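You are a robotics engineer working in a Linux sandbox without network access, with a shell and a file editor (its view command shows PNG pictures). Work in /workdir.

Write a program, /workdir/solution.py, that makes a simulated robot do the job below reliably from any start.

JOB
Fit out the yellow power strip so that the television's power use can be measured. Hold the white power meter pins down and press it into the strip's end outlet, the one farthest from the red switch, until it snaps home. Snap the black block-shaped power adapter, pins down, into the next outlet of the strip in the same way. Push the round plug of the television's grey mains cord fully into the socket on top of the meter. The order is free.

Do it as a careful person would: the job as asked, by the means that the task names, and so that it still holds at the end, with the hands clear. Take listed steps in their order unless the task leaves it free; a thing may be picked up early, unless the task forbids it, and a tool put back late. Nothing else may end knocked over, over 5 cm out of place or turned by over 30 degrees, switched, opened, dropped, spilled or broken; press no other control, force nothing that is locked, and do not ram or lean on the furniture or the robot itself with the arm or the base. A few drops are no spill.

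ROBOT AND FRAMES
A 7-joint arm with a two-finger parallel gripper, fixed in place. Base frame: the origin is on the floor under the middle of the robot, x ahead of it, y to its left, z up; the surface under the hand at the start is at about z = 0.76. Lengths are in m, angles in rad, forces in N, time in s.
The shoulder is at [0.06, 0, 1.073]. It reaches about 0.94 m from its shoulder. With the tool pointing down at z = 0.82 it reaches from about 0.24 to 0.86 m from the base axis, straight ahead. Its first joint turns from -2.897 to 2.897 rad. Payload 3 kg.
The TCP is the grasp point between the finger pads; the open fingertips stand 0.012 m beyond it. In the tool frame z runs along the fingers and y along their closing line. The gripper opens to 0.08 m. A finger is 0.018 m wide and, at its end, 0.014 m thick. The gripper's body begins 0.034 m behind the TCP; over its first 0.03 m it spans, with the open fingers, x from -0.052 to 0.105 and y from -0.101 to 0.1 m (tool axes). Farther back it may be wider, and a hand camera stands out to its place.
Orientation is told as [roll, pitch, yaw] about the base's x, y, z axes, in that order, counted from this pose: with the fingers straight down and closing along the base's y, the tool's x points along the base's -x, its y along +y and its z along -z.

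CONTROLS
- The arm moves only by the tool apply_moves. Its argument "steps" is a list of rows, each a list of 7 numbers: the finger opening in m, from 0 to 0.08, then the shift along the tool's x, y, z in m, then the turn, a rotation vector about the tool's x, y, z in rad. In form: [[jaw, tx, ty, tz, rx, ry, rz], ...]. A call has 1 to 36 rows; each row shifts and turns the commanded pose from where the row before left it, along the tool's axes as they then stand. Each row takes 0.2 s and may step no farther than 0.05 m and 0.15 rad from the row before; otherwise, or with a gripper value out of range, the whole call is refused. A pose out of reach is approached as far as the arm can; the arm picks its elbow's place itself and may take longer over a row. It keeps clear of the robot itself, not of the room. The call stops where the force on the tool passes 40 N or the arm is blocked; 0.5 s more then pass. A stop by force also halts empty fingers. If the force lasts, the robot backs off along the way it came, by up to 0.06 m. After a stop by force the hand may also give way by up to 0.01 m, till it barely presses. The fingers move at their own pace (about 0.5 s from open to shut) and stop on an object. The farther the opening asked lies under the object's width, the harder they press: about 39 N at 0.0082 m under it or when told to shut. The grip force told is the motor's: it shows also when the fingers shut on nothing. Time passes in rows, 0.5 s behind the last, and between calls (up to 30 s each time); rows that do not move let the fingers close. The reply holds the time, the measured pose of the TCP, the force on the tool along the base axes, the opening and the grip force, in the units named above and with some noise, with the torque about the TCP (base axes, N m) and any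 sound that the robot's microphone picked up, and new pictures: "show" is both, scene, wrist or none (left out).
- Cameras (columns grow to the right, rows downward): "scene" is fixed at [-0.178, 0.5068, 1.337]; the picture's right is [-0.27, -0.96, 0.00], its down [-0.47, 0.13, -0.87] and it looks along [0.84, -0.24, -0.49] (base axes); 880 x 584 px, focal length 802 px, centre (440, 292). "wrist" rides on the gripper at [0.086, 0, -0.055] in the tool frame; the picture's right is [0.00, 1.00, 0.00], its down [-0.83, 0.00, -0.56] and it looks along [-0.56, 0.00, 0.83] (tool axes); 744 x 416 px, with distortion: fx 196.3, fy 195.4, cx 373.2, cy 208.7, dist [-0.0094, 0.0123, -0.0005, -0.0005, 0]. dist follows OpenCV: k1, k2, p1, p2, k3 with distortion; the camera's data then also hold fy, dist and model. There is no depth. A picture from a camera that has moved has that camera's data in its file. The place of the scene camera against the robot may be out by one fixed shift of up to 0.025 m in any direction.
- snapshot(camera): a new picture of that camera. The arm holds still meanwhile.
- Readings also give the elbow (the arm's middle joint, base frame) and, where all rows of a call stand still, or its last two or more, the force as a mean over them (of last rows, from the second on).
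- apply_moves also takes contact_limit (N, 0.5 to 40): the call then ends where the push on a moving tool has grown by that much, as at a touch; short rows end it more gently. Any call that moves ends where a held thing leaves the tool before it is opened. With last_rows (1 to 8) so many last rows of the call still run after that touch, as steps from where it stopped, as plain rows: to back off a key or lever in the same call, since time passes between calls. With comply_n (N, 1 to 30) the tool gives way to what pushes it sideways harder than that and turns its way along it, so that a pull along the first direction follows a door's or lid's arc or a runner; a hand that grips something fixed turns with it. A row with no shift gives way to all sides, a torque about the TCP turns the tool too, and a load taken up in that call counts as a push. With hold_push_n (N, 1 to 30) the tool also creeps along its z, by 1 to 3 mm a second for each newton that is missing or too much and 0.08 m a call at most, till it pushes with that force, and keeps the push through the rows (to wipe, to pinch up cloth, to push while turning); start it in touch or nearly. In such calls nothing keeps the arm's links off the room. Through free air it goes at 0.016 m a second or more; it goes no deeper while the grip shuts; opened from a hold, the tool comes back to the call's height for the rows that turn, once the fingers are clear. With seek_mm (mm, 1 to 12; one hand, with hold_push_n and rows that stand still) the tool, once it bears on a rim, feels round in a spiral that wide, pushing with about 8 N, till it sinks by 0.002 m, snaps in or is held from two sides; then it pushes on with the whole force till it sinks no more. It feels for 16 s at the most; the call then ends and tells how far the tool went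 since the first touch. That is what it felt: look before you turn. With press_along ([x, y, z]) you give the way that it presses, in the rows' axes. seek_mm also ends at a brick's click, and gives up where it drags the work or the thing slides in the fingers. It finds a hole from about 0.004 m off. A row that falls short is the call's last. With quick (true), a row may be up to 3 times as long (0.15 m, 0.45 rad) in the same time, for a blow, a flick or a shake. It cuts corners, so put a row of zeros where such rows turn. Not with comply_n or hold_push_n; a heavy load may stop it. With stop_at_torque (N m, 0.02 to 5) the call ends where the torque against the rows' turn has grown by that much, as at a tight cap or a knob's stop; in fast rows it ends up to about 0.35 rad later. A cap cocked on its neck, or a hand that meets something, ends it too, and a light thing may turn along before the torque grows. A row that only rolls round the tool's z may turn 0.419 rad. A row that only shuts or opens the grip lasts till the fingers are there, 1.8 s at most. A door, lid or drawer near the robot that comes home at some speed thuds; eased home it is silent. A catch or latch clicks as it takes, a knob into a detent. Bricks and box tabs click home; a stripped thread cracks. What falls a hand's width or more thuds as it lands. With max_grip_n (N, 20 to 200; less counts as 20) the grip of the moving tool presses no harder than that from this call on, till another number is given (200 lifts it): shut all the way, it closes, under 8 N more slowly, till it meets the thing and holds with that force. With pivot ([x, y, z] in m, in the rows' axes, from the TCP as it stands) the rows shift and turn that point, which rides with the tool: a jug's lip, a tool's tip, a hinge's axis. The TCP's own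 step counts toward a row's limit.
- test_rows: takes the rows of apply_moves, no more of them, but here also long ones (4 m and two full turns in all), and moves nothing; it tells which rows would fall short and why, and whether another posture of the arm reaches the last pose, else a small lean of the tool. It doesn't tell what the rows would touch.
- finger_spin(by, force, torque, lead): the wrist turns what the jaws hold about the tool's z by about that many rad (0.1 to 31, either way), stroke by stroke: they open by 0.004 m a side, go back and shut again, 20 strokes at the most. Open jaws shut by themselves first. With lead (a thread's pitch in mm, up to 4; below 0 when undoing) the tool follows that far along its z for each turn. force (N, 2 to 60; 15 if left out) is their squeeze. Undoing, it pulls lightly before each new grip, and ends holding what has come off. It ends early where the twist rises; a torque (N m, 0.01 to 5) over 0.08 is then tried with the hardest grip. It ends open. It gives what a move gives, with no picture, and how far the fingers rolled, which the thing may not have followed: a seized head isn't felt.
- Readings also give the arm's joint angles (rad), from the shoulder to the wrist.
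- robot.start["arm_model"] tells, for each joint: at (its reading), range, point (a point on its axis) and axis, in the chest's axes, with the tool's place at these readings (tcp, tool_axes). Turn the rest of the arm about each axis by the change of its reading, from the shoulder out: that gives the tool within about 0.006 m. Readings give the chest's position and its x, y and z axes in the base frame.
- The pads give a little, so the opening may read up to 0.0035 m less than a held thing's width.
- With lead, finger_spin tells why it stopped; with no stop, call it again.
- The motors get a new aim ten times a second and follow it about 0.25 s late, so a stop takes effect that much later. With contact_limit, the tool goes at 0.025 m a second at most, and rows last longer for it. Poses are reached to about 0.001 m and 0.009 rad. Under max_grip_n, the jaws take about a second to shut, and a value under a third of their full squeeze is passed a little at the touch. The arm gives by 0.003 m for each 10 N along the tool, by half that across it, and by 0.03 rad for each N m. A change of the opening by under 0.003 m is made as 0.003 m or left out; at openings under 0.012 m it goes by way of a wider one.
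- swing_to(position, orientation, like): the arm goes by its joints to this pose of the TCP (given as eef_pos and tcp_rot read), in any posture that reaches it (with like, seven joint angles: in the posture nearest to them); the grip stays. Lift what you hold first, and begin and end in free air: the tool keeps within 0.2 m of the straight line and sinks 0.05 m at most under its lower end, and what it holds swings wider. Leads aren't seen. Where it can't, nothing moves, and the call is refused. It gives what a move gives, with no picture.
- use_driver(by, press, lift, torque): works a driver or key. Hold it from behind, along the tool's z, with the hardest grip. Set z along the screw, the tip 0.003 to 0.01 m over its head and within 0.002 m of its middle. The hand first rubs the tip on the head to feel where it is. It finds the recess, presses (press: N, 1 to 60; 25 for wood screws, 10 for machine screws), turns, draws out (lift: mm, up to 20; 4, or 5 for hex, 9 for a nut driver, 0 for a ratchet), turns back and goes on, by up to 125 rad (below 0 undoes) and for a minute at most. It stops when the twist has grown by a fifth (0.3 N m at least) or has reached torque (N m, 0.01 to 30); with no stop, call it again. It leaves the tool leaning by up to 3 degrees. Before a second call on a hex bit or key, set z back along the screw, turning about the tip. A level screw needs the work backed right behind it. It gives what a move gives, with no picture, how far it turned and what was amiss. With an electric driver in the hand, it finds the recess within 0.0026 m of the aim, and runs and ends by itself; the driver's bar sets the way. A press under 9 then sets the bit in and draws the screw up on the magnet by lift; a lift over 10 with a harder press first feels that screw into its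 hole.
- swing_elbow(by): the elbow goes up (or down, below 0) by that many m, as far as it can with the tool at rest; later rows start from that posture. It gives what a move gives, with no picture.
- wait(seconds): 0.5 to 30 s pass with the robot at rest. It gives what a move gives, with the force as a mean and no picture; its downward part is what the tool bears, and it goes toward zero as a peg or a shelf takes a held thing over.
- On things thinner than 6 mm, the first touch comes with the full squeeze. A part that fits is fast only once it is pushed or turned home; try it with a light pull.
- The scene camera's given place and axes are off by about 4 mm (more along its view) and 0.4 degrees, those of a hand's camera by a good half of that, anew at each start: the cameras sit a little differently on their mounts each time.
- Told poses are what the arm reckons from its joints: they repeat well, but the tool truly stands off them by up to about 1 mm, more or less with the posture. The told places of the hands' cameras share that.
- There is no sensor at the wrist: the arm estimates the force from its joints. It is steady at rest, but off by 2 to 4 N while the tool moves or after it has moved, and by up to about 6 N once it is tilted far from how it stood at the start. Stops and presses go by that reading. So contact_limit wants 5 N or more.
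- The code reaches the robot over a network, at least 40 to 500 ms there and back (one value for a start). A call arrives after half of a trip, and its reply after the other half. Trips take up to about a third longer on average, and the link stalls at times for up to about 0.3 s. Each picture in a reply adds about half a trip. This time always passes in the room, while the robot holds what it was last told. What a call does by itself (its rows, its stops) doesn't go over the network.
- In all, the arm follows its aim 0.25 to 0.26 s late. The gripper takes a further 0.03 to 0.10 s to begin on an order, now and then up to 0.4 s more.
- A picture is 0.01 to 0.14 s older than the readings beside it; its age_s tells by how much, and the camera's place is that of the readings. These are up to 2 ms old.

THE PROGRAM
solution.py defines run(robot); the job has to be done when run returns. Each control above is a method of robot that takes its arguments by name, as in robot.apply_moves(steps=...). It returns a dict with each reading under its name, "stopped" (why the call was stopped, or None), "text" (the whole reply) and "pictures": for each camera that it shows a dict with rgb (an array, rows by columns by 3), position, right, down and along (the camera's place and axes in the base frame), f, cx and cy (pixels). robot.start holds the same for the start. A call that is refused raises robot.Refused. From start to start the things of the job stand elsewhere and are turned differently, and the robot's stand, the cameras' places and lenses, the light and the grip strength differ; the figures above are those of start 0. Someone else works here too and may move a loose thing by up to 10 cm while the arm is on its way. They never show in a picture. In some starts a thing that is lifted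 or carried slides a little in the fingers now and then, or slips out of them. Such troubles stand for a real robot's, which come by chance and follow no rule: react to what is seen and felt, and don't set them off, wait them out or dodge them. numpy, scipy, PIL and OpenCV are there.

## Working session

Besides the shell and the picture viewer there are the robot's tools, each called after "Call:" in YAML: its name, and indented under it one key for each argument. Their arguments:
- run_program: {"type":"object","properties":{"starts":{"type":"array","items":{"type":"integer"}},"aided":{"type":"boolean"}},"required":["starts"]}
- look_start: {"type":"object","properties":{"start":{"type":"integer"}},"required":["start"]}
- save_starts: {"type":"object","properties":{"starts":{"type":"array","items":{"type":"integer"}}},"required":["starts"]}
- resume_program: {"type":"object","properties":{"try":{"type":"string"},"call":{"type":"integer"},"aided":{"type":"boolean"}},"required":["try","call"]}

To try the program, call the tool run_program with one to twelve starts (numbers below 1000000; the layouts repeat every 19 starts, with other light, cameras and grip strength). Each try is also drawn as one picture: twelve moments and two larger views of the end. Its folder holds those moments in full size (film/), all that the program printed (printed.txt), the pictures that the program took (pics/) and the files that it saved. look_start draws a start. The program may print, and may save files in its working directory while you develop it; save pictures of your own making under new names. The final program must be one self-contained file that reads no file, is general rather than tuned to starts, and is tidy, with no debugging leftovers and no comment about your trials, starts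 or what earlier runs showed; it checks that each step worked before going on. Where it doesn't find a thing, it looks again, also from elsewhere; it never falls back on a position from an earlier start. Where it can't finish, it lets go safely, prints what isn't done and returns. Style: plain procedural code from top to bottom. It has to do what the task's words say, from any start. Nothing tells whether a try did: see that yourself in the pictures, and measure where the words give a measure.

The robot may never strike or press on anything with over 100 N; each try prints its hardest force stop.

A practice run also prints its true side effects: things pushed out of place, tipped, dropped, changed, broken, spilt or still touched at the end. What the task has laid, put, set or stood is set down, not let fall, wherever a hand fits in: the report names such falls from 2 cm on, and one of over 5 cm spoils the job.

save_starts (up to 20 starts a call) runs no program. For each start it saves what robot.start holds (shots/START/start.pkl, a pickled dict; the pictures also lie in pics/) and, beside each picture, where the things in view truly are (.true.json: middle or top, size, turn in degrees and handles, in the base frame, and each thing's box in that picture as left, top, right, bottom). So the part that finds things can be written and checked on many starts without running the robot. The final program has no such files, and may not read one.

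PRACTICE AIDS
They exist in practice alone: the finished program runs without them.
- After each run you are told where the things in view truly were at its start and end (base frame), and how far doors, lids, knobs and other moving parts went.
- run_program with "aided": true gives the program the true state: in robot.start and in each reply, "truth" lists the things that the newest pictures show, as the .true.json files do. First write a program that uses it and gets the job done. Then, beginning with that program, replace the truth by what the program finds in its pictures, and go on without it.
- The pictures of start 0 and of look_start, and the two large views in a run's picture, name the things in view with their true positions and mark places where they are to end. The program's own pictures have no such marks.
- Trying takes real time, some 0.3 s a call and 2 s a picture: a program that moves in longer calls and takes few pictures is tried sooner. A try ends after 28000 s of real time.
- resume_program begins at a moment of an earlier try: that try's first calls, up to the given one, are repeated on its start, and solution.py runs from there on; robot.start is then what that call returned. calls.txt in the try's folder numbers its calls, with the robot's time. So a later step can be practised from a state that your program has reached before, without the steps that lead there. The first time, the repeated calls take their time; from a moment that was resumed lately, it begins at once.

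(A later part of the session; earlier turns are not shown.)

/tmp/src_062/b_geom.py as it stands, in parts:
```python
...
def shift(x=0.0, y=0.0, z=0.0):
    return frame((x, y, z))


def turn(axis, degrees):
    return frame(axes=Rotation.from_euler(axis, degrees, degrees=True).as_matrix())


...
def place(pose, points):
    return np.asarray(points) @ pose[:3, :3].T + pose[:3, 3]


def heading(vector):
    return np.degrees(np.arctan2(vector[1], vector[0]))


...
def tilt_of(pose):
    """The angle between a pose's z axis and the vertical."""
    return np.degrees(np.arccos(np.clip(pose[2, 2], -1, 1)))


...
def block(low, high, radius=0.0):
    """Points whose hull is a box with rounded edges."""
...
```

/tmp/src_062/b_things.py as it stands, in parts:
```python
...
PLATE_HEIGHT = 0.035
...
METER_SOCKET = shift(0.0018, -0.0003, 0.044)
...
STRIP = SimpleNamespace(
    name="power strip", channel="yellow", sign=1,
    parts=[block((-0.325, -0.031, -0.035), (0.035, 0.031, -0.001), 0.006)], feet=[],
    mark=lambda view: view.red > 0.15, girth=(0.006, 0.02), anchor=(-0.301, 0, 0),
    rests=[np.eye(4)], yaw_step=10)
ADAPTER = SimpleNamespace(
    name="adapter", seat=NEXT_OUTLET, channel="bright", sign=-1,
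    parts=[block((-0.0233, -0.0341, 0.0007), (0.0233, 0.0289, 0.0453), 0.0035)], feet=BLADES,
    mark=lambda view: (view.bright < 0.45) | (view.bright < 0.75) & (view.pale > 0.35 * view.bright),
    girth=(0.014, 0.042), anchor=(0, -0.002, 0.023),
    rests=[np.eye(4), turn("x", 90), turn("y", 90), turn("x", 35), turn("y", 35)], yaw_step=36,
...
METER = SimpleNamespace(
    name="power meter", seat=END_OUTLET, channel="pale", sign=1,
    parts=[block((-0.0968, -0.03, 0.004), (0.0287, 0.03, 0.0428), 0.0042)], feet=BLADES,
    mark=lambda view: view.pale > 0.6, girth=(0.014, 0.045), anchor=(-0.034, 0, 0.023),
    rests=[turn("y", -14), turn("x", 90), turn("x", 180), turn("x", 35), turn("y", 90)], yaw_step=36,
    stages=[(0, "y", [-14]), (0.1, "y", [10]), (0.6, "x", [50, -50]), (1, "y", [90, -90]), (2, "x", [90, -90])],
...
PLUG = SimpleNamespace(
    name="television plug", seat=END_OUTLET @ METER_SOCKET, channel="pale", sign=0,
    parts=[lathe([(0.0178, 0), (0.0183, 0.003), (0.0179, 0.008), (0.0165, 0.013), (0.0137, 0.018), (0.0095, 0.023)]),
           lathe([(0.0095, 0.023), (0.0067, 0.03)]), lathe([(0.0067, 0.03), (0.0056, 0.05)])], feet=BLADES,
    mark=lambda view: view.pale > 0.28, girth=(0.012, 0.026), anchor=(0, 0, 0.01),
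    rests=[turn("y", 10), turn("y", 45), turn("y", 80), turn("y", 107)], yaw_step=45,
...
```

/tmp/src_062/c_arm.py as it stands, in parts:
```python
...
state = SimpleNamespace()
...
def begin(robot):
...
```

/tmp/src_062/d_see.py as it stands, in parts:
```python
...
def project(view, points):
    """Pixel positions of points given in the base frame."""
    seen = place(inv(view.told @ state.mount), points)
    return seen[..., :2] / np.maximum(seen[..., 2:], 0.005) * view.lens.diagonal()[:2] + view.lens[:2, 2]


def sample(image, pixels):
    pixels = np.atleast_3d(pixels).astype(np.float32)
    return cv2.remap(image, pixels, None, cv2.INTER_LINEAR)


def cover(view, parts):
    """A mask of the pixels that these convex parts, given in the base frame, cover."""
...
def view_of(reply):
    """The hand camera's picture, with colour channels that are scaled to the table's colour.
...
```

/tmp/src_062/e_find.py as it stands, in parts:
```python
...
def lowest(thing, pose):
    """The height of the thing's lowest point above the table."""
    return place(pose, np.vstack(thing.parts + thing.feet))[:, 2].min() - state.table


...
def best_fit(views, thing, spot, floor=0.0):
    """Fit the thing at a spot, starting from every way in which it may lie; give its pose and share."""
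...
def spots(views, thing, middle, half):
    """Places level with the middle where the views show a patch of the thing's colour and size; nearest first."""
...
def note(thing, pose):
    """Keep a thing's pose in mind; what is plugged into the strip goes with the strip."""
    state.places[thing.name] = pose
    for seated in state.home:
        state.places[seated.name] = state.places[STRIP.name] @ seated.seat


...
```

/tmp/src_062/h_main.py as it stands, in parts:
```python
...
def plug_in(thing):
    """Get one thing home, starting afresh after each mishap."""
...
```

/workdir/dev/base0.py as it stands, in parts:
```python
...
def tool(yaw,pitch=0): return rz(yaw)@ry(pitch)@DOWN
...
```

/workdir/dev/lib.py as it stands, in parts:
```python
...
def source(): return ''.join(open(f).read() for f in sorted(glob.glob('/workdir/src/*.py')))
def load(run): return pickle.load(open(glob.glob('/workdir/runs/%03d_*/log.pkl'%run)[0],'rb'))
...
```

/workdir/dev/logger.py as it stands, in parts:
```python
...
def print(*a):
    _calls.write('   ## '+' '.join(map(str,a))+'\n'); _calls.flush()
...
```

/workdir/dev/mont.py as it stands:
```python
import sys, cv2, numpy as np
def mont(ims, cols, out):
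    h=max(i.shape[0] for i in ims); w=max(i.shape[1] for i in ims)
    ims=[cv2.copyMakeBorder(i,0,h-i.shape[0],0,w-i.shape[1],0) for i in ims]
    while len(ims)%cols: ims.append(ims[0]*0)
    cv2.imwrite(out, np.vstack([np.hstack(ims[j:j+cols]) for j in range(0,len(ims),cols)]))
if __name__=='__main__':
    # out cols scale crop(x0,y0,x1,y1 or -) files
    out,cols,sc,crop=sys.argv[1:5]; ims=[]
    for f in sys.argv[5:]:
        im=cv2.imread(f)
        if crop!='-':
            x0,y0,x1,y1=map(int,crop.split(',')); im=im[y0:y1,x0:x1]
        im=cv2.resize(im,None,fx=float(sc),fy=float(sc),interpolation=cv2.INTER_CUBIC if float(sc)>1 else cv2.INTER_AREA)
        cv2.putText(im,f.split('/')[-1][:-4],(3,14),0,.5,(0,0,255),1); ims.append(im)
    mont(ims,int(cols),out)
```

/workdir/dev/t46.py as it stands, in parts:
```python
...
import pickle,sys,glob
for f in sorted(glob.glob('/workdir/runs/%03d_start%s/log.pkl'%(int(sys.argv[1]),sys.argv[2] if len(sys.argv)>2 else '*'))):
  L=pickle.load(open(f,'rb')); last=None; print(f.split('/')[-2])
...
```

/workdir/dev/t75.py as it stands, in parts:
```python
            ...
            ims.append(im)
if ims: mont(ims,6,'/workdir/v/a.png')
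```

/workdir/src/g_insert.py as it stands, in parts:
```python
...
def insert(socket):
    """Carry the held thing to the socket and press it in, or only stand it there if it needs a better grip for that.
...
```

View /workdir/runs/065_start2036/film.png

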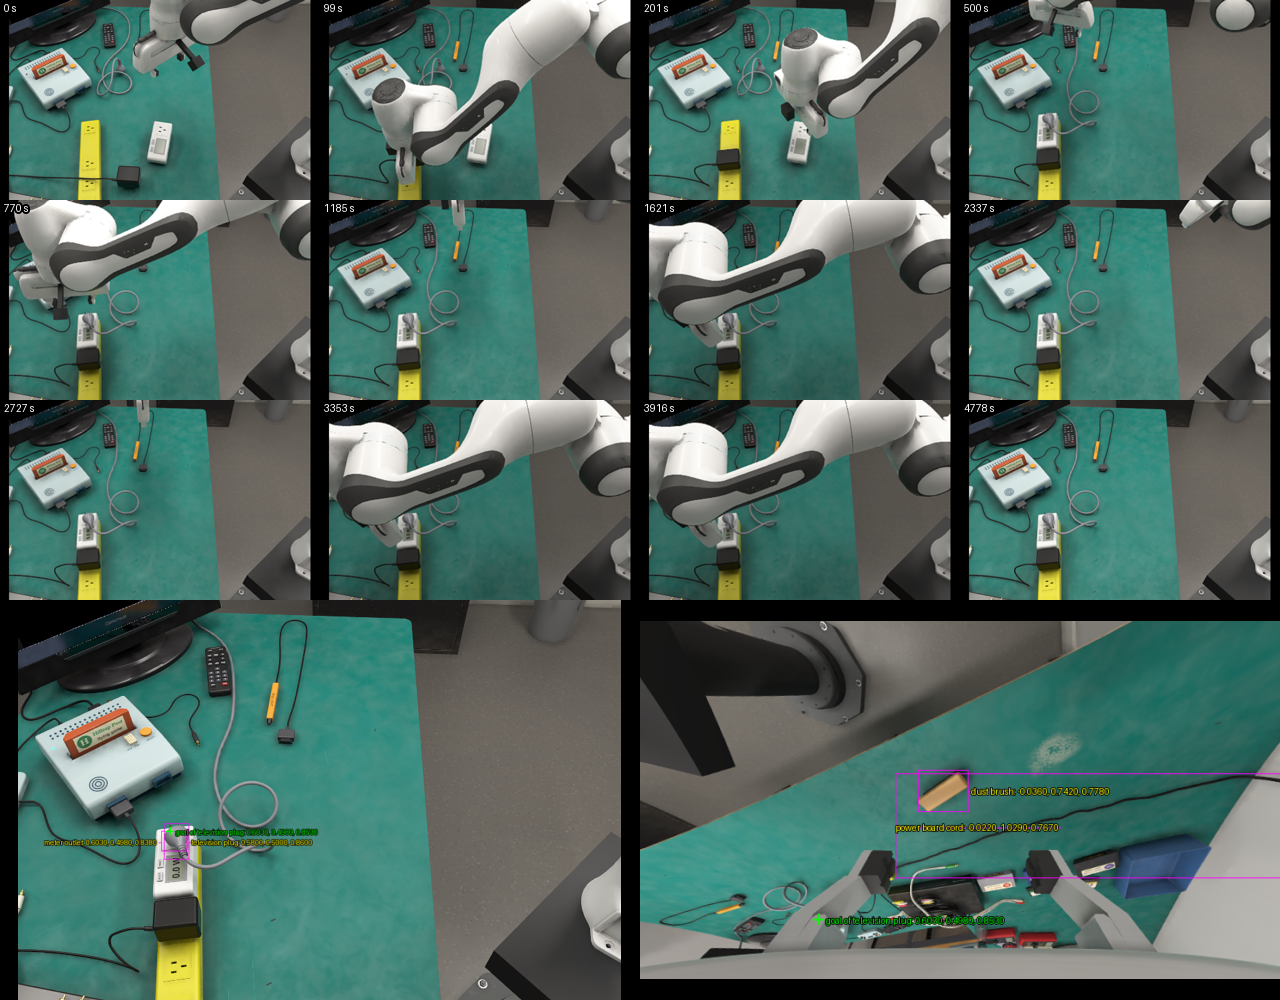

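View /workdir/runs/065_start2033/film.png

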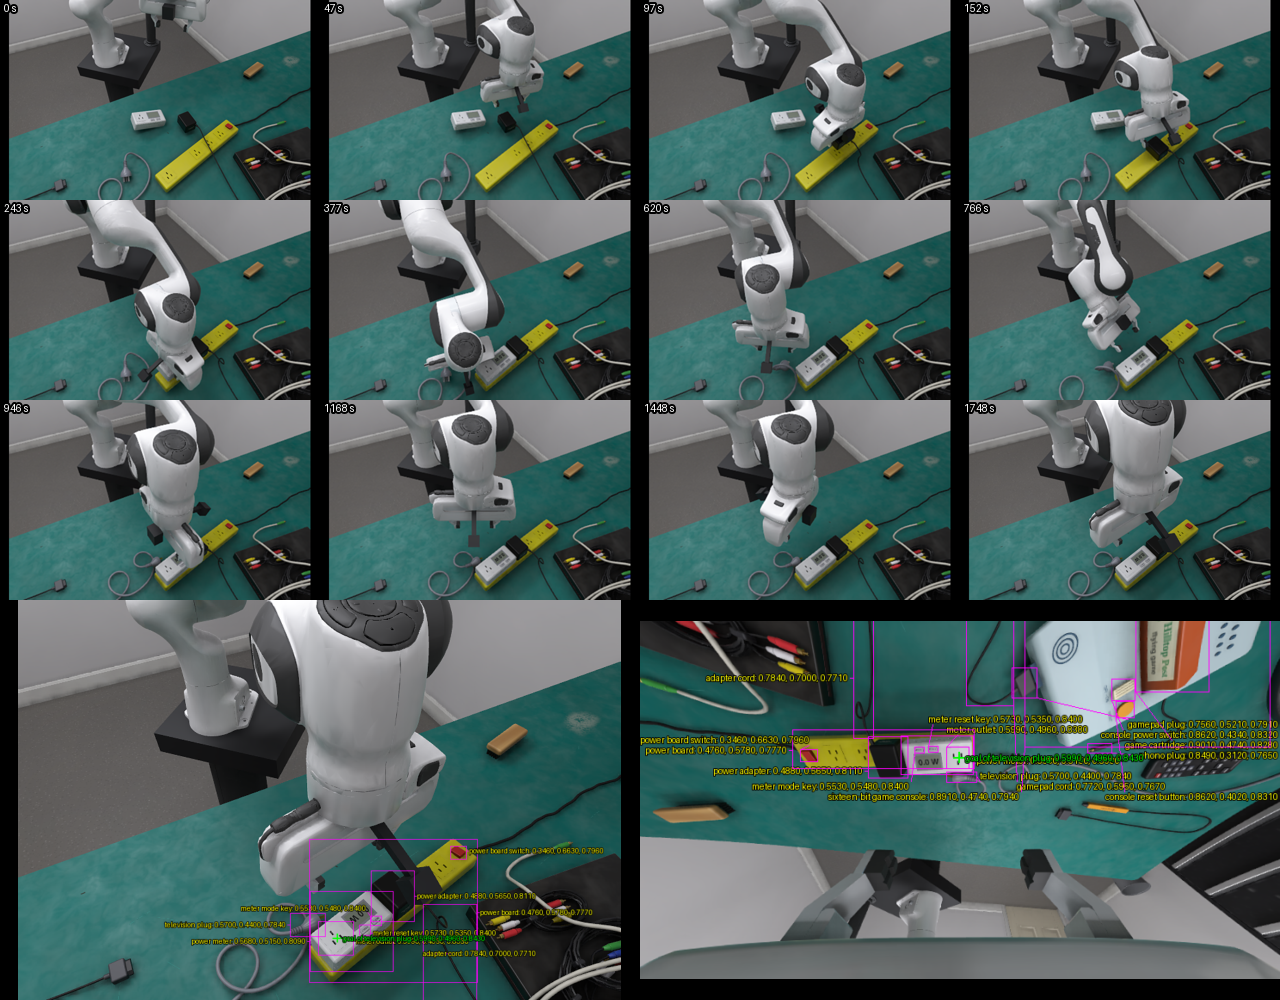

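```bash
cd /workdir && ls dev | tr '\n' ' '; cat dev/lib.py; grep -l arm_model dev/*.py; cat runs/065_start2036/pics/003_wrist.json; awk 'NR>=255 && NR<=330' runs/065_start2036/calls.txt | tr '\n' ';'
```

```text
base0.py build.sh cam0.py d1.py d2.py d3.py d4.py d5.py d6.py d7.py d8.py d9.py e1.py e2.py e3.py e4.py e5.py e6.py e7.py e8.py ed.py ends.py final.sh kin0.py lib.py logger.py mkres.py mont.py mv.sh pr.sh q.sh r.sh replay.py res.py res2.py res3.py s.sh seg.sh t1.py t10.py t11.py t12.py t13.py t14.py t15.py t16.py t2.py t20.py t21.py t22.py t23.py t24.py t25.py t26.py t27.py t28.py t29.py t3.py t30.py t31.py t32.py t33.py t34.py t35.py t36.py t37.py t38.py t39.py t4.py t40.py t41.py t42.py t43.py t44.py t45.py t46.py t47.py t5.py t50.py t51.py t52.py t53.py t54.py t55.py t56.py t57.py t58.py t59.py t6.py t60.py t61.py t62.py t63.py t64.py t65.py t66.py t67.py t68.py t69.py t7.py t70.py t71.py t72.py t73.py t74.py t75.py t76.py t8.py t9.py topple.py wr.py import sys, pickle, glob, os, time
sys.path.insert(0,'/workdir/dev')
from mont import mont
import numpy as np
np.set_printoptions(precision=4, suppress=True, linewidth=170)
def source(): return ''.join(open(f).read() for f in sorted(glob.glob('/workdir/src/*.py')))
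def load(run): return pickle.load(open(glob.glob('/workdir/runs/%03d_*/log.pkl'%run)[0],'rb'))
def logs(run):
    return {int(d.split('start')[1]):pickle.load(open(d+'/log.pkl','rb')) for d in sorted(glob.glob('/workdir/runs/%03d_*'%run)) if os.path.exists(d+'/log.pkl')}
def shots(L,tag=''): return [r for w,k,r in L if tag in w and 'wrist' in r.get('pictures',{})]
def truth(L,name):
    for _,_,r in L:
        for x in r.get('truth') or []:
            if x['name']==name: return x
dev/kin0.py
dev/mkres.py
dev/res.py
dev/t43.py
{"position": [0.483, 0.3123, 1.1653], "right": [0.5394, -0.842, 0.0005], "down": [-0.8308, -0.5321, 0.1635], "along": [-0.1375, -0.0886, -0.9866], "f": 196.3, "cx": 373.2, "cy": 208.7, "fy": 195.4, "dist": [-0.0094, 0.0123, -0.0005, -0.0005, 0], "model": "radial", "age_s": 0.125}255 453.8 s swing_to;256 454.9 s apply_moves;257 455.7 s apply_moves;258 457.0 s apply_moves;259 459.3 s swing_to;260 460.5 s apply_moves;261 461.4 s apply_moves;262 462.5 s apply_moves;263 465.1 s swing_to;264 466.2 s apply_moves;265 467.0 s apply_moves;266 468.1 s apply_moves;267 470.3 s swing_to;268 471.5 s apply_moves;269 472.3 s apply_moves;270 473.5 s apply_moves;271 476.5 s swing_to;272 477.5 s apply_moves;273 478.4 s apply_moves;274 479.9 s apply_moves;275 486.4 s swing_to;276 487.5 s apply_moves;277 488.3 s apply_moves;278 489.5 s apply_moves;279 493.2 s swing_to;280 494.2 s apply_moves;281 495.1 s apply_moves;282 496.2 s apply_moves;283 499.8 s swing_to;284 500.9 s apply_moves;285 501.7 s apply_moves;286 504.6 s apply_moves;287 511.4 s swing_to;288 512.2 s apply_moves;289 515.4 s swing_to;290 516.8 s apply_moves;291 517.6 s apply_moves;292 519.0 s apply_moves;293 522.6 s swing_to;294 524.0 s apply_moves;295 525.0 s apply_moves;296 526.3 s apply_moves;297 530.0 s swing_to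;298 531.5 s apply_moves;299 532.4 s apply_moves;300 534.6 s apply_moves;301 541.0 s swing_to;302 542.2 s apply_moves;303 543.1 s apply_moves;304 544.4 s apply_moves;305 548.0 s swing_to;306 549.3 s apply_moves;307 550.1 s apply_moves;308 551.5 s apply_moves;309 555.1 s swing_to;310 556.4 s apply_moves;311 557.2 s apply_moves;312 561.8 s apply_moves;313 568.7 s swing_to;314 569.6 s apply_moves;315 572.8 s swing_to;316 574.0 s apply_moves;317 574.9 s apply_moves;318 576.2 s apply_moves;319 579.9 s swing_to;320 581.1 s apply_moves;321 582.0 s apply_moves;322 583.3 s apply_moves;323 587.0 s swing_to;324 588.2 s apply_moves;325 589.1 s apply_moves;326 591.2 s apply_moves;327 598.1 s swing_to;328 598.9 s apply_moves;329 603.2 s swing_to;330 604.6 s apply_moves;
```

```bash
cd /workdir && cat > dev/pp.py <<'E'
# pp.py run start cols scale crop(x0,y0,x1,y1|-) from to step : wrist pictures of a run's pics folder
import sys,glob,cv2,os,numpy as np
sys.path.insert(0,'/workdir/dev')
from mont import mont
d='/workdir/runs/%03d_start%s'%(int(sys.argv[1]),sys.argv[2]); sc=float(sys.argv[4])
fs=sorted(glob.glob(d+'/pics/*wrist.png'),key=lambda f:int(os.path.basename(f).split('_')[0]))
fs=[f for f in fs if int(sys.argv[6])<=int(os.path.basename(f).split('_')[0])<=int(sys.argv[7])][::int(sys.argv[8])]
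ims=[]
for f in fs:
    im=cv2.imread(f)
    if sys.argv[5]!='-':
        x0,y0,x1,y1=map(int,sys.argv[5].split(',')); im=im[y0:y1,x0:x1]
    im=cv2.resize(im,None,fx=sc,fy=sc,interpolation=cv2.INTER_AREA if sc<1 else cv2.INTER_CUBIC); cv2.putText(im,os.path.basename(f).split('_')[0],(3,14),0,.5,(0,0,255)); ims.append(im)
print(len(ims)); mont(ims,int(sys.argv[3]),'/workdir/v/'+os.environ.get('O','a')+'.png')
E
python3 dev/pp.py 65 2036 6 0.75 230,40,520,340 225 330 2
```

```text
13
```

View /workdir/v/a.png

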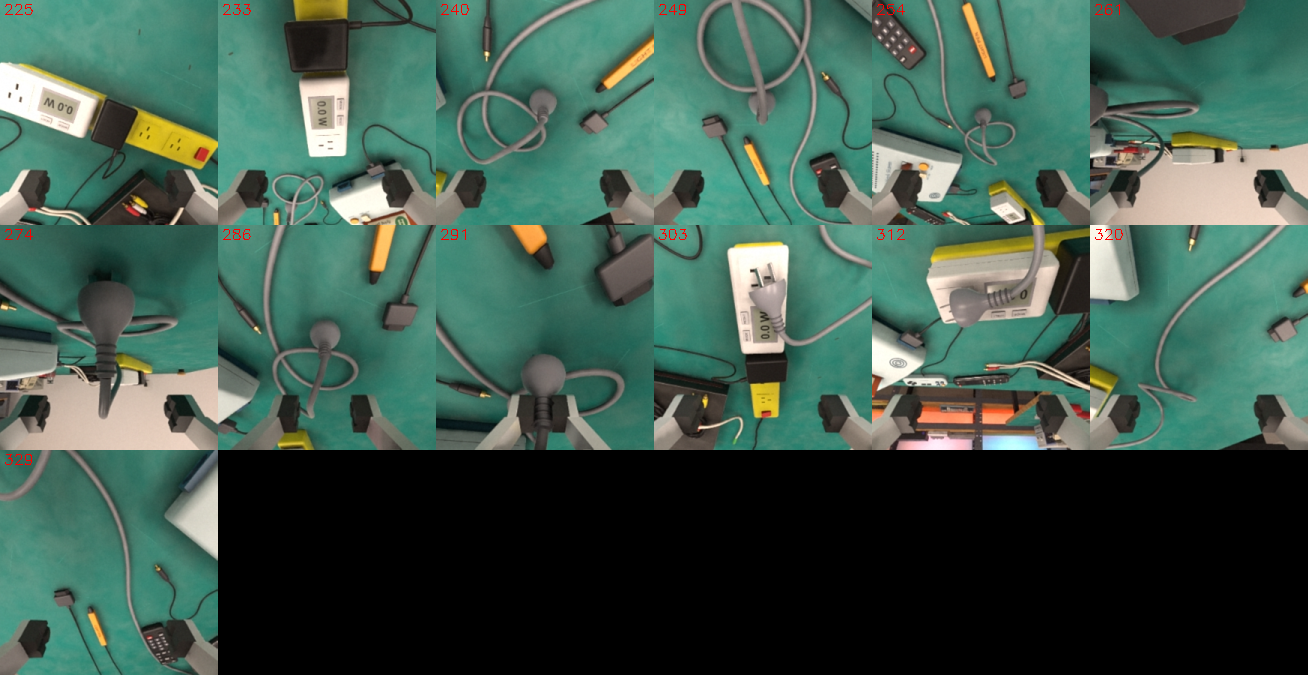

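```bash
cd /workdir && cat dev/mkres.py; echo ----; cat dev/res.py | cut -c1-300; echo ----; cat dev/res2.py | cut -c1-300; echo ---; cat dev/r.sh; echo ---; cat dev/replay.py; cat dev/ed.py
```

```text
# mkres.py run start call : dev script that resumes the plug step with the calibration of that try
from lib import *
run,s=int(sys.argv[1]),int(sys.argv[2])
L=pickle.load(open('/workdir/runs/%03d_start%d/log.pkl'%(run,s),'rb'))
m=[k['mount'] for w,k,r in L if 'mount' in k][0]
T=[x for w,k,r in L[:int(sys.argv[3])] for x in r.get('truth') or [] if x['name']=='power board'][-1]
import re
a=np.radians(T['yaw']); c=np.array(T['centre'][:2])+0.145*np.array([np.cos(a),np.sin(a)])
open('/workdir/dev/res.py','w').write('''
def run(robot):
    global _CAP; _CAP=%s
    S=dict(robot.start); S.setdefault('arm_model',%r)
    robot.start=S
    begin(robot); state.mount=np.array(%r); state.table=0.7605; state.calibrated=True
    state.home=[ADAPTER,METER]; note(STRIP,shift(%f,%f,0.7955)@turn('z',%f))
    %s
    plug_in(PLUG); print('DONE',len(state.home))
'''%(sys.argv[4] if len(sys.argv)>4 else 200,L[0][2]['arm_model'],m.tolist(),c[0],c[1],T['yaw'],sys.argv[5] if len(sys.argv)>5 else ''))
----

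def run(robot):
    global _CAP; _CAP=400
    S=dict(robot.start); S.setdefault('arm_model',{'at': [1.17967, -0.08639, 0.01833, 2.00852, -0.00297, 1.22068, 1.19607], 'range': [[-2.86234, 2.86234], [-1.72788, 1.72788], [-2.86234, 2.86234], [0.10472, 3.03687], [-2.86234, 2.86234], [-0.57596, 3.12414], [-3.64774, 2.07694]], 'point': [[0.06, 0.
    robot.start=S
    begin(robot); state.mount=np.array([[0.9999801036882838, 0.0024954524462516125, 0.005793526098818283, 0.00026289363875478674], [-0.002516117029084315, 0.9999904895562991, 0.003562295895792253, -0.0013195072130380307], [-0.005784581459807069, -0.0035768022089183588, 0.999976872284201, 0.000449376
    state.home=[ADAPTER,METER]; note(STRIP,shift(0.600607,0.500027,0.7955)@turn('z',-33.000000))
    
    plug_in(PLUG); print('DONE',len(state.home))
----

def probe():
    state.swivel=1.3; state.jaw=0.0348
    way=grip(np.eye(4),NECK_WIDTH); pose=shift(0.6186,0.522,0.839)@turn('z',-28)
    state.load=SimpleNamespace(thing=PLUG,held=inv(hand())@pose,way=way,yaw=55)
    let_go(); look()
---
#!/bin/bash
# twist reading summary
for d in /workdir/runs/$1_start*; do echo "== $(basename $d)"; grep "##" $d/moves.txt | awk '/INJECT/{p=1} p' | awk '/truth plug/{t=$0; next} /stood|stand|afresh|putting|INJECT|NOT|snap|Error/{print} /read /{n++; if(n%5==1)s=""; s=s" "$3"("$4")"; if(n%5==0)print "   read"s, $7, t} /seek/{print "   seek", t}' | sed 's/ *## */ /g; s/truth plug: //' | cut -c1-150; done
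---
from lib import *
import cv2
class Stop(BaseException): pass
class Fake:
    class Refused(Exception): pass
    def __init__(s,L): s.L=L; s.i=0; s.start=L[0][2]
    def _n(s,**k):
        s.i+=1
        if s.i>=len(s.L): raise Stop
        return s.L[s.i][2]
    apply_moves=swing_to=_n
def replay(run,start,hook,upto,patch=''):
    """replay with the run's own solution; stop on entering function hook after call index upto; gives globals and args"""
    d=glob.glob('/workdir/runs/%03d_start%d'%(run,start))[0]; src=open(d+"/solution.py").read().split("# ---- development harness")[0]
    G={'print':lambda *a:None}; exec(src,G); G.setdefault("set_printoptions",None); F=Fake(pickle.load(open(d+'/log.pkl','rb'))); f=G[hook]; box=[]
    def g(*a,**k):
        if F.i>=upto: box.append(a); raise Stop
        return f(*a,**k)
    G[hook]=g
    try: G['run'](F)
    except Stop: pass
    G[hook]=f; G['print']=print
    return G,box[0] if box else None,F
def sub(p,*pairs):
    p='/workdir/src/'+p; s=open(p).read()
    for a,b in pairs:
        if isinstance(a,tuple):
            i=s.index(a[0]); j=s.index(a[1],i) if a[1] else len(s); s=s[:i]+b+s[j:]
        else:
            assert a in s,a; s=s.replace(a,b)
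    open(p,'w').write(s)
```

```bash
cd /workdir && O=b python3 dev/pp.py 65 2033 8 0.55 230,40,520,340 255 640 3; awk 'NR>=283 && NR<=304' runs/065_start2036/calls.txt | tr '\n' ';'
```

```text
32
283 499.8 s swing_to;284 500.9 s apply_moves;285 501.7 s apply_moves;286 504.6 s apply_moves;287 511.4 s swing_to;288 512.2 s apply_moves;289 515.4 s swing_to;290 516.8 s apply_moves;291 517.6 s apply_moves;292 519.0 s apply_moves;293 522.6 s swing_to;294 524.0 s apply_moves;295 525.0 s apply_moves;296 526.3 s apply_moves;297 530.0 s swing_to;298 531.5 s apply_moves;299 532.4 s apply_moves;300 534.6 s apply_moves;301 541.0 s swing_to;302 542.2 s apply_moves;303 543.1 s apply_moves;304 544.4 s apply_moves;
```

View /workdir/v/b.png

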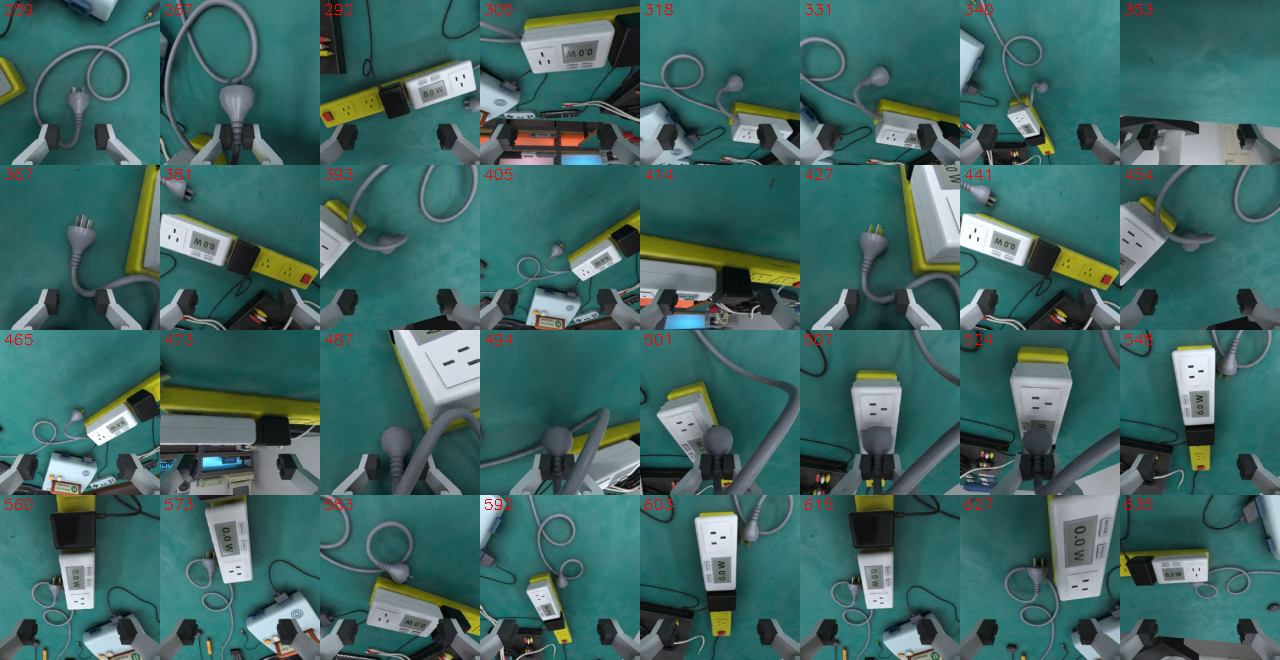

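Call:
save_starts:
  starts: [2033,2036]

```text
shots/2033: start.pkl, pics/000_scene.true.json, pics/000_wrist.true.json
shots/2036: start.pkl, pics/000_scene.true.json, pics/000_wrist.true.json
```

```bash
cd /workdir && awk '{printf "%s:%s%s ", $1, $2, ($4=="swing_to"?"S":"")}' runs/065_start2036/calls.txt | cut -c1-3200 | tail -c 1000; echo; ls runs/065_start2036/pics/*wrist.png | xargs -n1 basename | sort -n | awk -F_ '$1<330{printf "%s ",$1}'; echo; awk 'NR>=380 && NR<=500{printf "%s:%s%s ", $1, $2, ($4=="swing_to"?"S":"")}' runs/065_start2033/calls.txt; echo;  ls runs/065_start2033/pics/*wrist.png | xargs -n1 basename | sort -n | awk -F_ '$1>480 && $1<680{printf "%s ",$1}'
```

```text
.6 233:405.1 234:405.9 235:407.1 236:408.8 237:414.1S 238:415.4 239:418.8 240:419.7 241:421.0 242:424.0 243:429.6S 244:430.9 245:431.8 246:435.3 247:436.2 248:437.9 249:441.0 250:441.9 251:446.1 252:447.8 253:449.2 254:450.5 255:453.8S 256:454.9 257:455.7 258:457.0 259:459.3S 260:460.5 261:461.4 262:462.5 263:465.1S 264:466.2 265:467.0 266:468.1 267:470.3S 268:471.5 269:472.3 270:473.5 271:476.5S 272:477.5 273:478.4 274:479.9 275:486.4S 276:487.5 277:488.3 278:489.5 279:493.2S 280:494.2 281:495.1 282:496.2 283:499.8S 284:500.9 285:501.7 286:504.6 287:511.4S 288:512.2 289:515.4S 290:516.8 291:517.6 292:519.0 293:522.6S 294:524.0 295:525.0 296:526.3 297:530.0S 298:531.5 299:532.4 300:534.6 301:541.0S 302:542.2 303:543.1 304:544.4 305:548.0S 306:549.3 307:550.1 308:551.5 309:555.1S 310:556.4 311:557.2 312:561.8 313:568.7S 314:569.6 315:572.8S 316:574.0 317:574.9 318:576.2 319:579.9S 320:581.1 321:582.0 322:583.3 323:587.0S 324:588.2 325:589.1 326:591.2 327:598.1S 328:598.9 329:603.2S 330

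000 003 006 011 016 021 027 031 035 040 045 049 051 054 058 061 065 067 070 072 074 077 101 106 110 115 120 125 129 134 138 141 146 150 153 156 158 162 164 168 170 172 174 177 179 203 207 211 216 220 225 229 233 237 240 244 249 252 254 256 261 267 274 280 286 288 291 299 303 307 312 316 320 324 329 
380:695.5S 381:696.6 382:697.4 383:698.5 384:700.8S 385:701.8 386:702.6 387:703.8 388:706.3S 389:707.4 390:708.2 391:709.3 392:711.4S 393:712.5 394:713.3 395:714.4 396:717.4S 397:718.5 398:719.3 399:720.7 400:727.1S 401:728.5 402:729.3 403:730.7 404:734.3S 405:735.5 406:736.4 407:737.7 408:741.3S 409:742.7 410:743.5 411:744.9 412:747.1S 413:748.0 414:751.7S 415:752.6 416:755.7S 417:756.5 418:760.7S 419:761.8 420:765.2 421:766.0 422:767.4 423:768.4 424:771.6S 425:772.7 426:776.2 427:777.0 428:778.1 429:781.4 430:783.8S 431:785.2 432:786.1 433:789.6 434:790.5 435:792.2 436:795.4 437:796.2 438:799.2 439:800.0 440:802.9 441:803.8 442:807.1 443:808.1 444:813.6 445:814.5 446:816.9 447:817.7 448:819.9 449:820.7 450:822.7 451:823.5 452:825.3 453:826.1 454:828.0 455:829.0 456:831.0 457:831.9 458:832.9 459:833.8 460:835.2 461:852.4 462:853.2 463:854.1 464:854.9 465:856.0 466:857.7 467:858.5 468:860.5 469:861.4 470:862.6 471:863.5 472:865.5 473:866.4 474:867.2 475:868.1 476:869.6 477:886.9 478:891.0 479:892.0 480:892.9 481:893.7 482:894.5 483:896.2 484:897.6 485:899.1 486:901.0S 487:902.1 488:902.9 489:904.0 490:906.3S 491:907.5 492:908.4 493:909.5 494:912.0S 495:913.1 496:913.9 497:915.0 498:917.1S 499:918.3 500:919.2 
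485 487 490 492 494 497 499 501 503 505 507 509 522 524 526 544 548 552 556 560 564 568 573 576 579 583 587 590 592 594 599 603 607 611 615 619 623 627 631 633 635 639 643 647 651 655 659 664 668 671 673 675 679 
```

```bash
cd /workdir && cat > dev/off.py <<'E'
# offline views from the pics folder of an unaided try
from lib import *
import cv2, json
def setup(run,start,src=None):
    G={}; exec(src or source(),G); G['print']=print
    S=pickle.load(open('/workdir/shots/%d/start.pkl'%start,'rb'))
    class R: pass
    R.start=S; G['begin'](R)
    p=S['pictures']['wrist']; Rot=G['Rotation']
    def cam(p): return G['frame'](p['position'],Rot.from_matrix(np.transpose([p[k] for k in('right','down','along')])).as_matrix())
    T=np.linalg.inv(cam(p))@G['tool_of'](S); d='/workdir/runs/%03d_start%d/pics/'%(run,start)
    def view(i,opening=0.08):
        p=json.load(open(d+'%03d_wrist.json'%i)); p['rgb']=cv2.imread(d+'%03d_wrist.png'%i)[...,::-1]
        t=cam(p)@T@G['DOWN']
        return G['view_of'](dict(pictures=dict(wrist=p),eef_pos=t[:3,3],tcp_rot=Rot.from_matrix(t[:3,:3]).as_euler('xyz'),opening=opening))
    ids=sorted(int(os.path.basename(f).split('_')[0]) for f in glob.glob(d+'*wrist.png'))
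    g=G['sightings'](view(ids[1]),G['STRIP'])[0]
    g=G['shift'](*g[:2,3],0.795)@G['turn']('z',G['heading'](g[:3,0]))
    strip=G['calibrate']([view(i) for i in ids[2:7]],g)
    return G,view,ids,strip,S
if __name__=='__main__':
    run,s=int(sys.argv[1]),int(sys.argv[2])
    G,view,ids,strip,S=setup(run,s); st=G['state']; print(strip,st.table)
    open('/workdir/dev/res_%d.py'%s,'w').write('''
def run(robot):
    global _CAP; _CAP=%s
    S=dict(robot.start); S.setdefault('arm_model',%r)
    robot.start=S
    begin(robot); state.mount=np.array(%r); state.table=%f; state.calibrated=True
    state.home=[ADAPTER,METER]; note(STRIP,np.array(%r))
    %s
    plug_in(PLUG); print('DONE',len(state.home)); _b.print('DONE',len(state.home))
'''%(sys.argv[3],S['arm_model'],st.mount.tolist(),st.table,strip.tolist(),sys.argv[4]))
E
cd dev && python3 off.py 65 2036 330 "note(PLUG,shift(0.76,0.26,0.80))" && python3 off.py 65 2033 330 "note(PLUG,shift(0.6,0.5,0.86))"
```

```text
[[ 0.8375  0.5465  0.      0.6001]
 [-0.5465  0.8375  0.      0.4995]
 [ 0.      0.      1.      0.7957]
 [ 0.      0.      0.      1.    ]] 0.7606800021306055
[[ 0.8396  0.5432  0.      0.6005]
 [-0.5432  0.8396  0.      0.5003]
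 [ 0.      0.      1.      0.7947]
 [ 0.      0.      0.      1.    ]] 0.7596957459484069
```

```bash
cd /workdir/dev && cat > u1.py <<'E'
from off import *
G,view,ids,strip,S=setup(65,2036); globals().update(G)
state.home=[ADAPTER,METER]; note(STRIP,strip)
V=[view(i) for i in (299,303,307,312,316)]
print([np.round(v.tool[:3,3],3) for v in V])
floor=PLATE_HEIGHT+0.044
for views in (V[:3],V[1:4],V):
  print('spots',spots(views,PLUG,place(strip,(0,0,0.069)),0.16))
  for x in (-0.08,-0.055,-0.03,-0.005,0.02):
    t=time.time(); p,s=best_fit(views,PLUG,place(strip,(x,0,0.069)),floor)
    print(x,round(s,2),np.round(place(p,(0,0,.017)),3),round(tilt_of(p)),round(heading(p[:3,2])),round(lowest(PLUG,p),3),round(time.time()-t,1))
ims=[]
for v in V:
    c=project(v,place(strip,(-.02,0,.05))).astype(int); x0,y0=max(c[0]-70,0),max(c[1]-70,0)
    a=np.clip(v.rgb[...,::-1],0,255).astype(np.uint8); b=cv2.cvtColor(np.uint8(np.clip(v.pale*80,0,255)),cv2.COLOR_GRAY2BGR)
    ims+=[cv2.resize(i[y0:y0+140,x0:x0+140],(250,250),interpolation=cv2.INTER_CUBIC) for i in(a,b)]
mont(ims[::2]+ims[1::2],5,'/workdir/v/a.png')
E
python3 u1.py
```

```text
[array([0.499, 0.565, 0.956]), array([0.551, 0.533, 0.956]), array([0.502, 0.565, 0.956]), array([0.586, 0.51 , 0.956]), array([0.551, 0.531, 0.956])]
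spots [array([0.5901, 0.5015, 0.8647])]
-0.08 0.28 [0.539 0.541 0.869] 47 -23 0.081 0.8
-0.055 0.25 [0.554 0.527 0.871] 20 -57 0.077 0.9
-0.03 0.22 [0.567 0.518 0.879] 20 -11 0.084 0.9
-0.005 0.23 [0.573 0.499 0.855] 56 164 0.07 0.9
0.02 0.26 [0.619 0.498 0.831] 87 -105 0.052 1.0
spots [array([0.5901, 0.4975, 0.8647]), array([0.5461, 0.5215, 0.8647])]
-0.08 0.32 [0.532 0.565 0.831] 73 135 0.048 0.9
-0.055 0.22 [0.54  0.518 0.865] 38 -133 0.073 0.9
-0.03 0.29 [0.589 0.527 0.835] 64 -20 0.051 0.9
-0.005 0.25 [0.598 0.498 0.866] 53 14 0.078 0.9
0.02 0.24 [0.62  0.496 0.829] 106 -91 0.054 0.9
spots [array([0.5901, 0.4975, 0.8647])]
-0.08 0.29 [0.527 0.539 0.83 ] 73 73 0.047 1.4
-0.055 0.2 [0.557 0.522 0.865] 58 -61 0.08 1.4
-0.03 0.18 [0.57  0.502 0.873] 89 -166 0.093 1.4
-0.005 0.25 [0.6   0.498 0.855] 116 12 0.075 1.4
0.02 0.19 [0.612 0.497 0.842] 53 64 0.057 1.5
```

View /workdir/v/a.png

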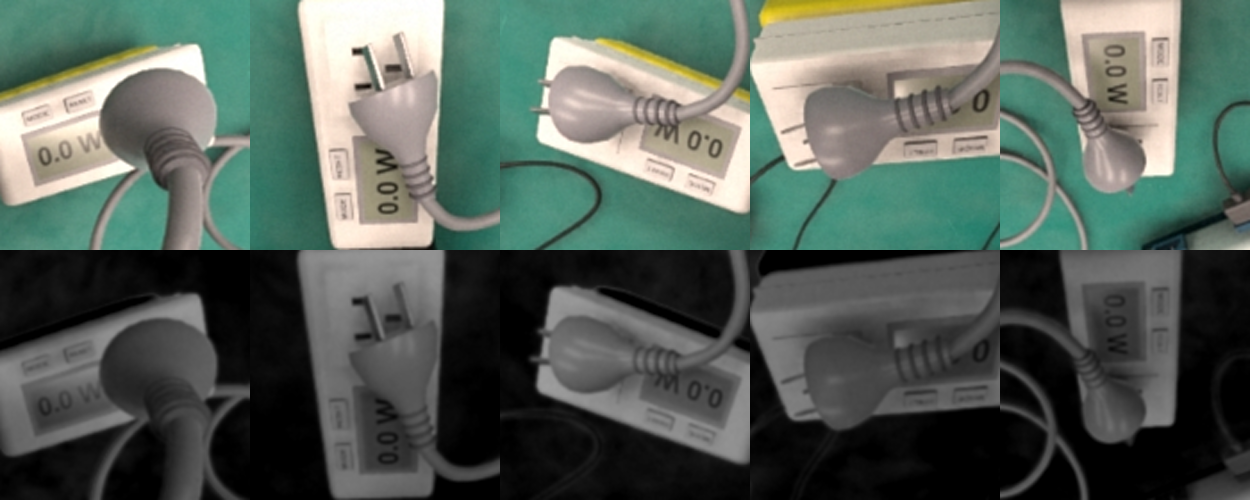

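```bash
cd /workdir/dev && cat > u2.py <<'E'
# gather the last look-round views (plug seated) and strip views of dev runs
from lib import *
import cv2
exec(source())
out=[]
for run in (62,63):
  for d in sorted(glob.glob('/workdir/runs/%03d_*'%run)):
    L=pickle.load(open(d+'/log.pkl','rb'))
    m=[k['mount'] for w,k,r in L if 'mount' in k][0]
    R=[r for w,k,r in L if 'check_seated' in w and 'wrist' in r.get('pictures',{})]
    T={x['name']:x for r in R[-3:] for x in r['truth']}
    B=[r for w,k,r in L if 'inspect_strip' in w and 'wrist' in r.get('pictures',{})][-5:]
    TB={x['name']:x for r in B for x in r['truth']}
    out.append(dict(name=d[-4:],mount=m,seated=R[-3:],bare=B,T=T['meter outlet'],TB=TB['meter outlet']))
pickle.dump(out,open('/tmp/seated.pkl','wb'))
E
python3 u2.py; cat > u3.py <<'E'
from lib import *
import cv2
exec(source())
for e in pickle.load(open('/tmp/seated.pkl','rb')):
    state.mount=e['mount']; T=e['T']; sock=shift(T['centre'][0],T['centre'][1],0.839)@turn('z',T['yaw']); M=sock@inv(METER_SOCKET)
    row=[]
    for r in e['seated'][1:2]:
        v=view_of(r); 
        def col(parts,minus=None):
            m=cover(v,parts)
            if minus is not None: m&=1-cv2.dilate(cover(v,minus),np.ones((5,5)))
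            return v.rgb[m>0]
        P=[place(sock,p) for p in PLUG.parts]
        top=col([place(M,block((-.09,-.025,.0428),(.025,.025,.043)))],P); white=np.median(top[top[:,0]>=np.percentile(top[:,0],70)],0)
        plug=col(P[:1]); disp=col([place(M,block((-.075,-.018,.0428),(-.04,.002,.043)))],P)
        f=lambda c:np.round([np.median(c[:,1])/white[1],np.median(c[:,0]/white[0]/(c[:,1]/white[1])),np.median(c[:,2]/white[2]/(c[:,1]/white[1]))],2)
        print(e['name'],np.round(white),'plug',f(plug),np.round(np.percentile(plug[:,1],[10,90])/white[1],2),'disp',f(disp))
from off import setup
G,view,ids,strip,S=setup(65,2036); state.mount=G['state'].mount
for i,(a,b,c) in ((303,(0,0,0)),(307,(0,0,0))):
    v=view(i); f=lambda p:np.round(sample(cv2.GaussianBlur(v.rgb,(0,0),1.5),project(v,np.array([p]))[None])[0,0])
    print(f([0.585,0.5,0.872]),f(place(strip,(0.02,0.02,0.043))),f(place(strip,(-0.07,0.0,0.043))))
E
python3 u3.py
```

```text
3040 [180. 179. 184.] plug [0.56 0.96 1.06] [0.5  0.68] disp [0.59 0.95 0.9 ]
3041 [196. 202. 205.] plug [0.56 0.95 1.06] [0.49 0.64] disp [0.6  0.94 0.91]
3042 [166. 168. 165.] plug [0.55 0.96 1.06] [0.46 0.67] disp [0.59 0.95 0.9 ]
3043 [186. 187. 188.] plug [0.56 0.96 1.06] [0.46 0.63] disp [0.59 0.95 0.9 ]
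3044 [149. 155. 169.] plug [0.55 0.96 1.08] [0.48 0.62] disp [0.6  0.95 0.92]
3045 [181. 179. 184.] plug [0.56 0.96 1.06] [0.46 0.63] disp [0.6  0.95 0.91]
3046 [194. 202. 200.] plug [0.57 0.95 1.05] [0.47 0.74] disp [0.61 0.95 0.9 ]
3047 [170. 179. 179.] plug [0.59 0.95 1.05] [0.49 0.67] disp [0.58 0.94 0.9 ]
3048 [169. 169. 171.] plug [0.57 0.96 1.06] [0.48 0.64] disp [0.59 0.95 0.9 ]
3049 [156. 159. 158.] plug [0.52 0.96 1.06] [0.42 0.66] disp [0.59 0.95 0.9 ]
3050 [172. 183. 194.] plug [0.58 0.95 1.08] [0.5  0.66] disp [0.59 0.94 0.91]
3051 [141. 142. 149.] plug [0.57 0.95 1.07] [0.49 0.64] disp [0.58 0.94 0.91]
3052 [167. 173. 181.] plug [0.53 0.95 1.06] [0.42 0.61] disp [0.6  0.94 0.9 ]
3053 [163. 167. 179.] plug [0.55 0.96 1.06] [0.46 0.71] disp [0.6  0.95 0.91]
3054 [157. 151. 142.] plug [0.55 0.96 1.04] [0.48 0.7 ] disp [0.59 0.95 0.89]
3055 [181. 178. 181.] plug [0.55 0.96 1.07] [0.45 0.62] disp [0.6  0.95 0.91]
3056 [189. 185. 182.] plug [0.56 0.96 1.06] [0.48 0.64] disp [0.6  0.95 0.9 ]
3057 [208. 205. 209.] plug [0.58 0.96 1.07] [0.49 0.75] disp [0.61 0.95 0.91]
3058 [199. 189. 185.] plug [0.57 0.96 1.06] [0.46 0.63] disp [0.61 0.95 0.9 ]
3059 [171. 180. 189.] plug [0.58 0.95 1.07] [0.48 0.69] disp [0.59 0.95 0.91]
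3060 [144. 141. 136.] plug [0.58 0.96 1.06] [0.49 0.75] disp [0.58 0.95 0.9 ]
3063 [182. 182. 175.] plug [0.58 0.96 1.05] [0.48 0.64] disp [0.6  0.95 0.89]
3065 [168. 176. 191.] plug [0.56 0.95 1.07] [0.46 0.7 ] disp [0.59 0.94 0.91]
3066 [145. 146. 147.] plug [0.55 0.96 1.06] [0.47 0.61] disp [0.59 0.95 0.9 ]
[172. 157. 154.] [254. 250. 235.] [136. 128. 108.]
[182. 167. 162.] [248. 245. 234.] [162. 152. 131.]
```

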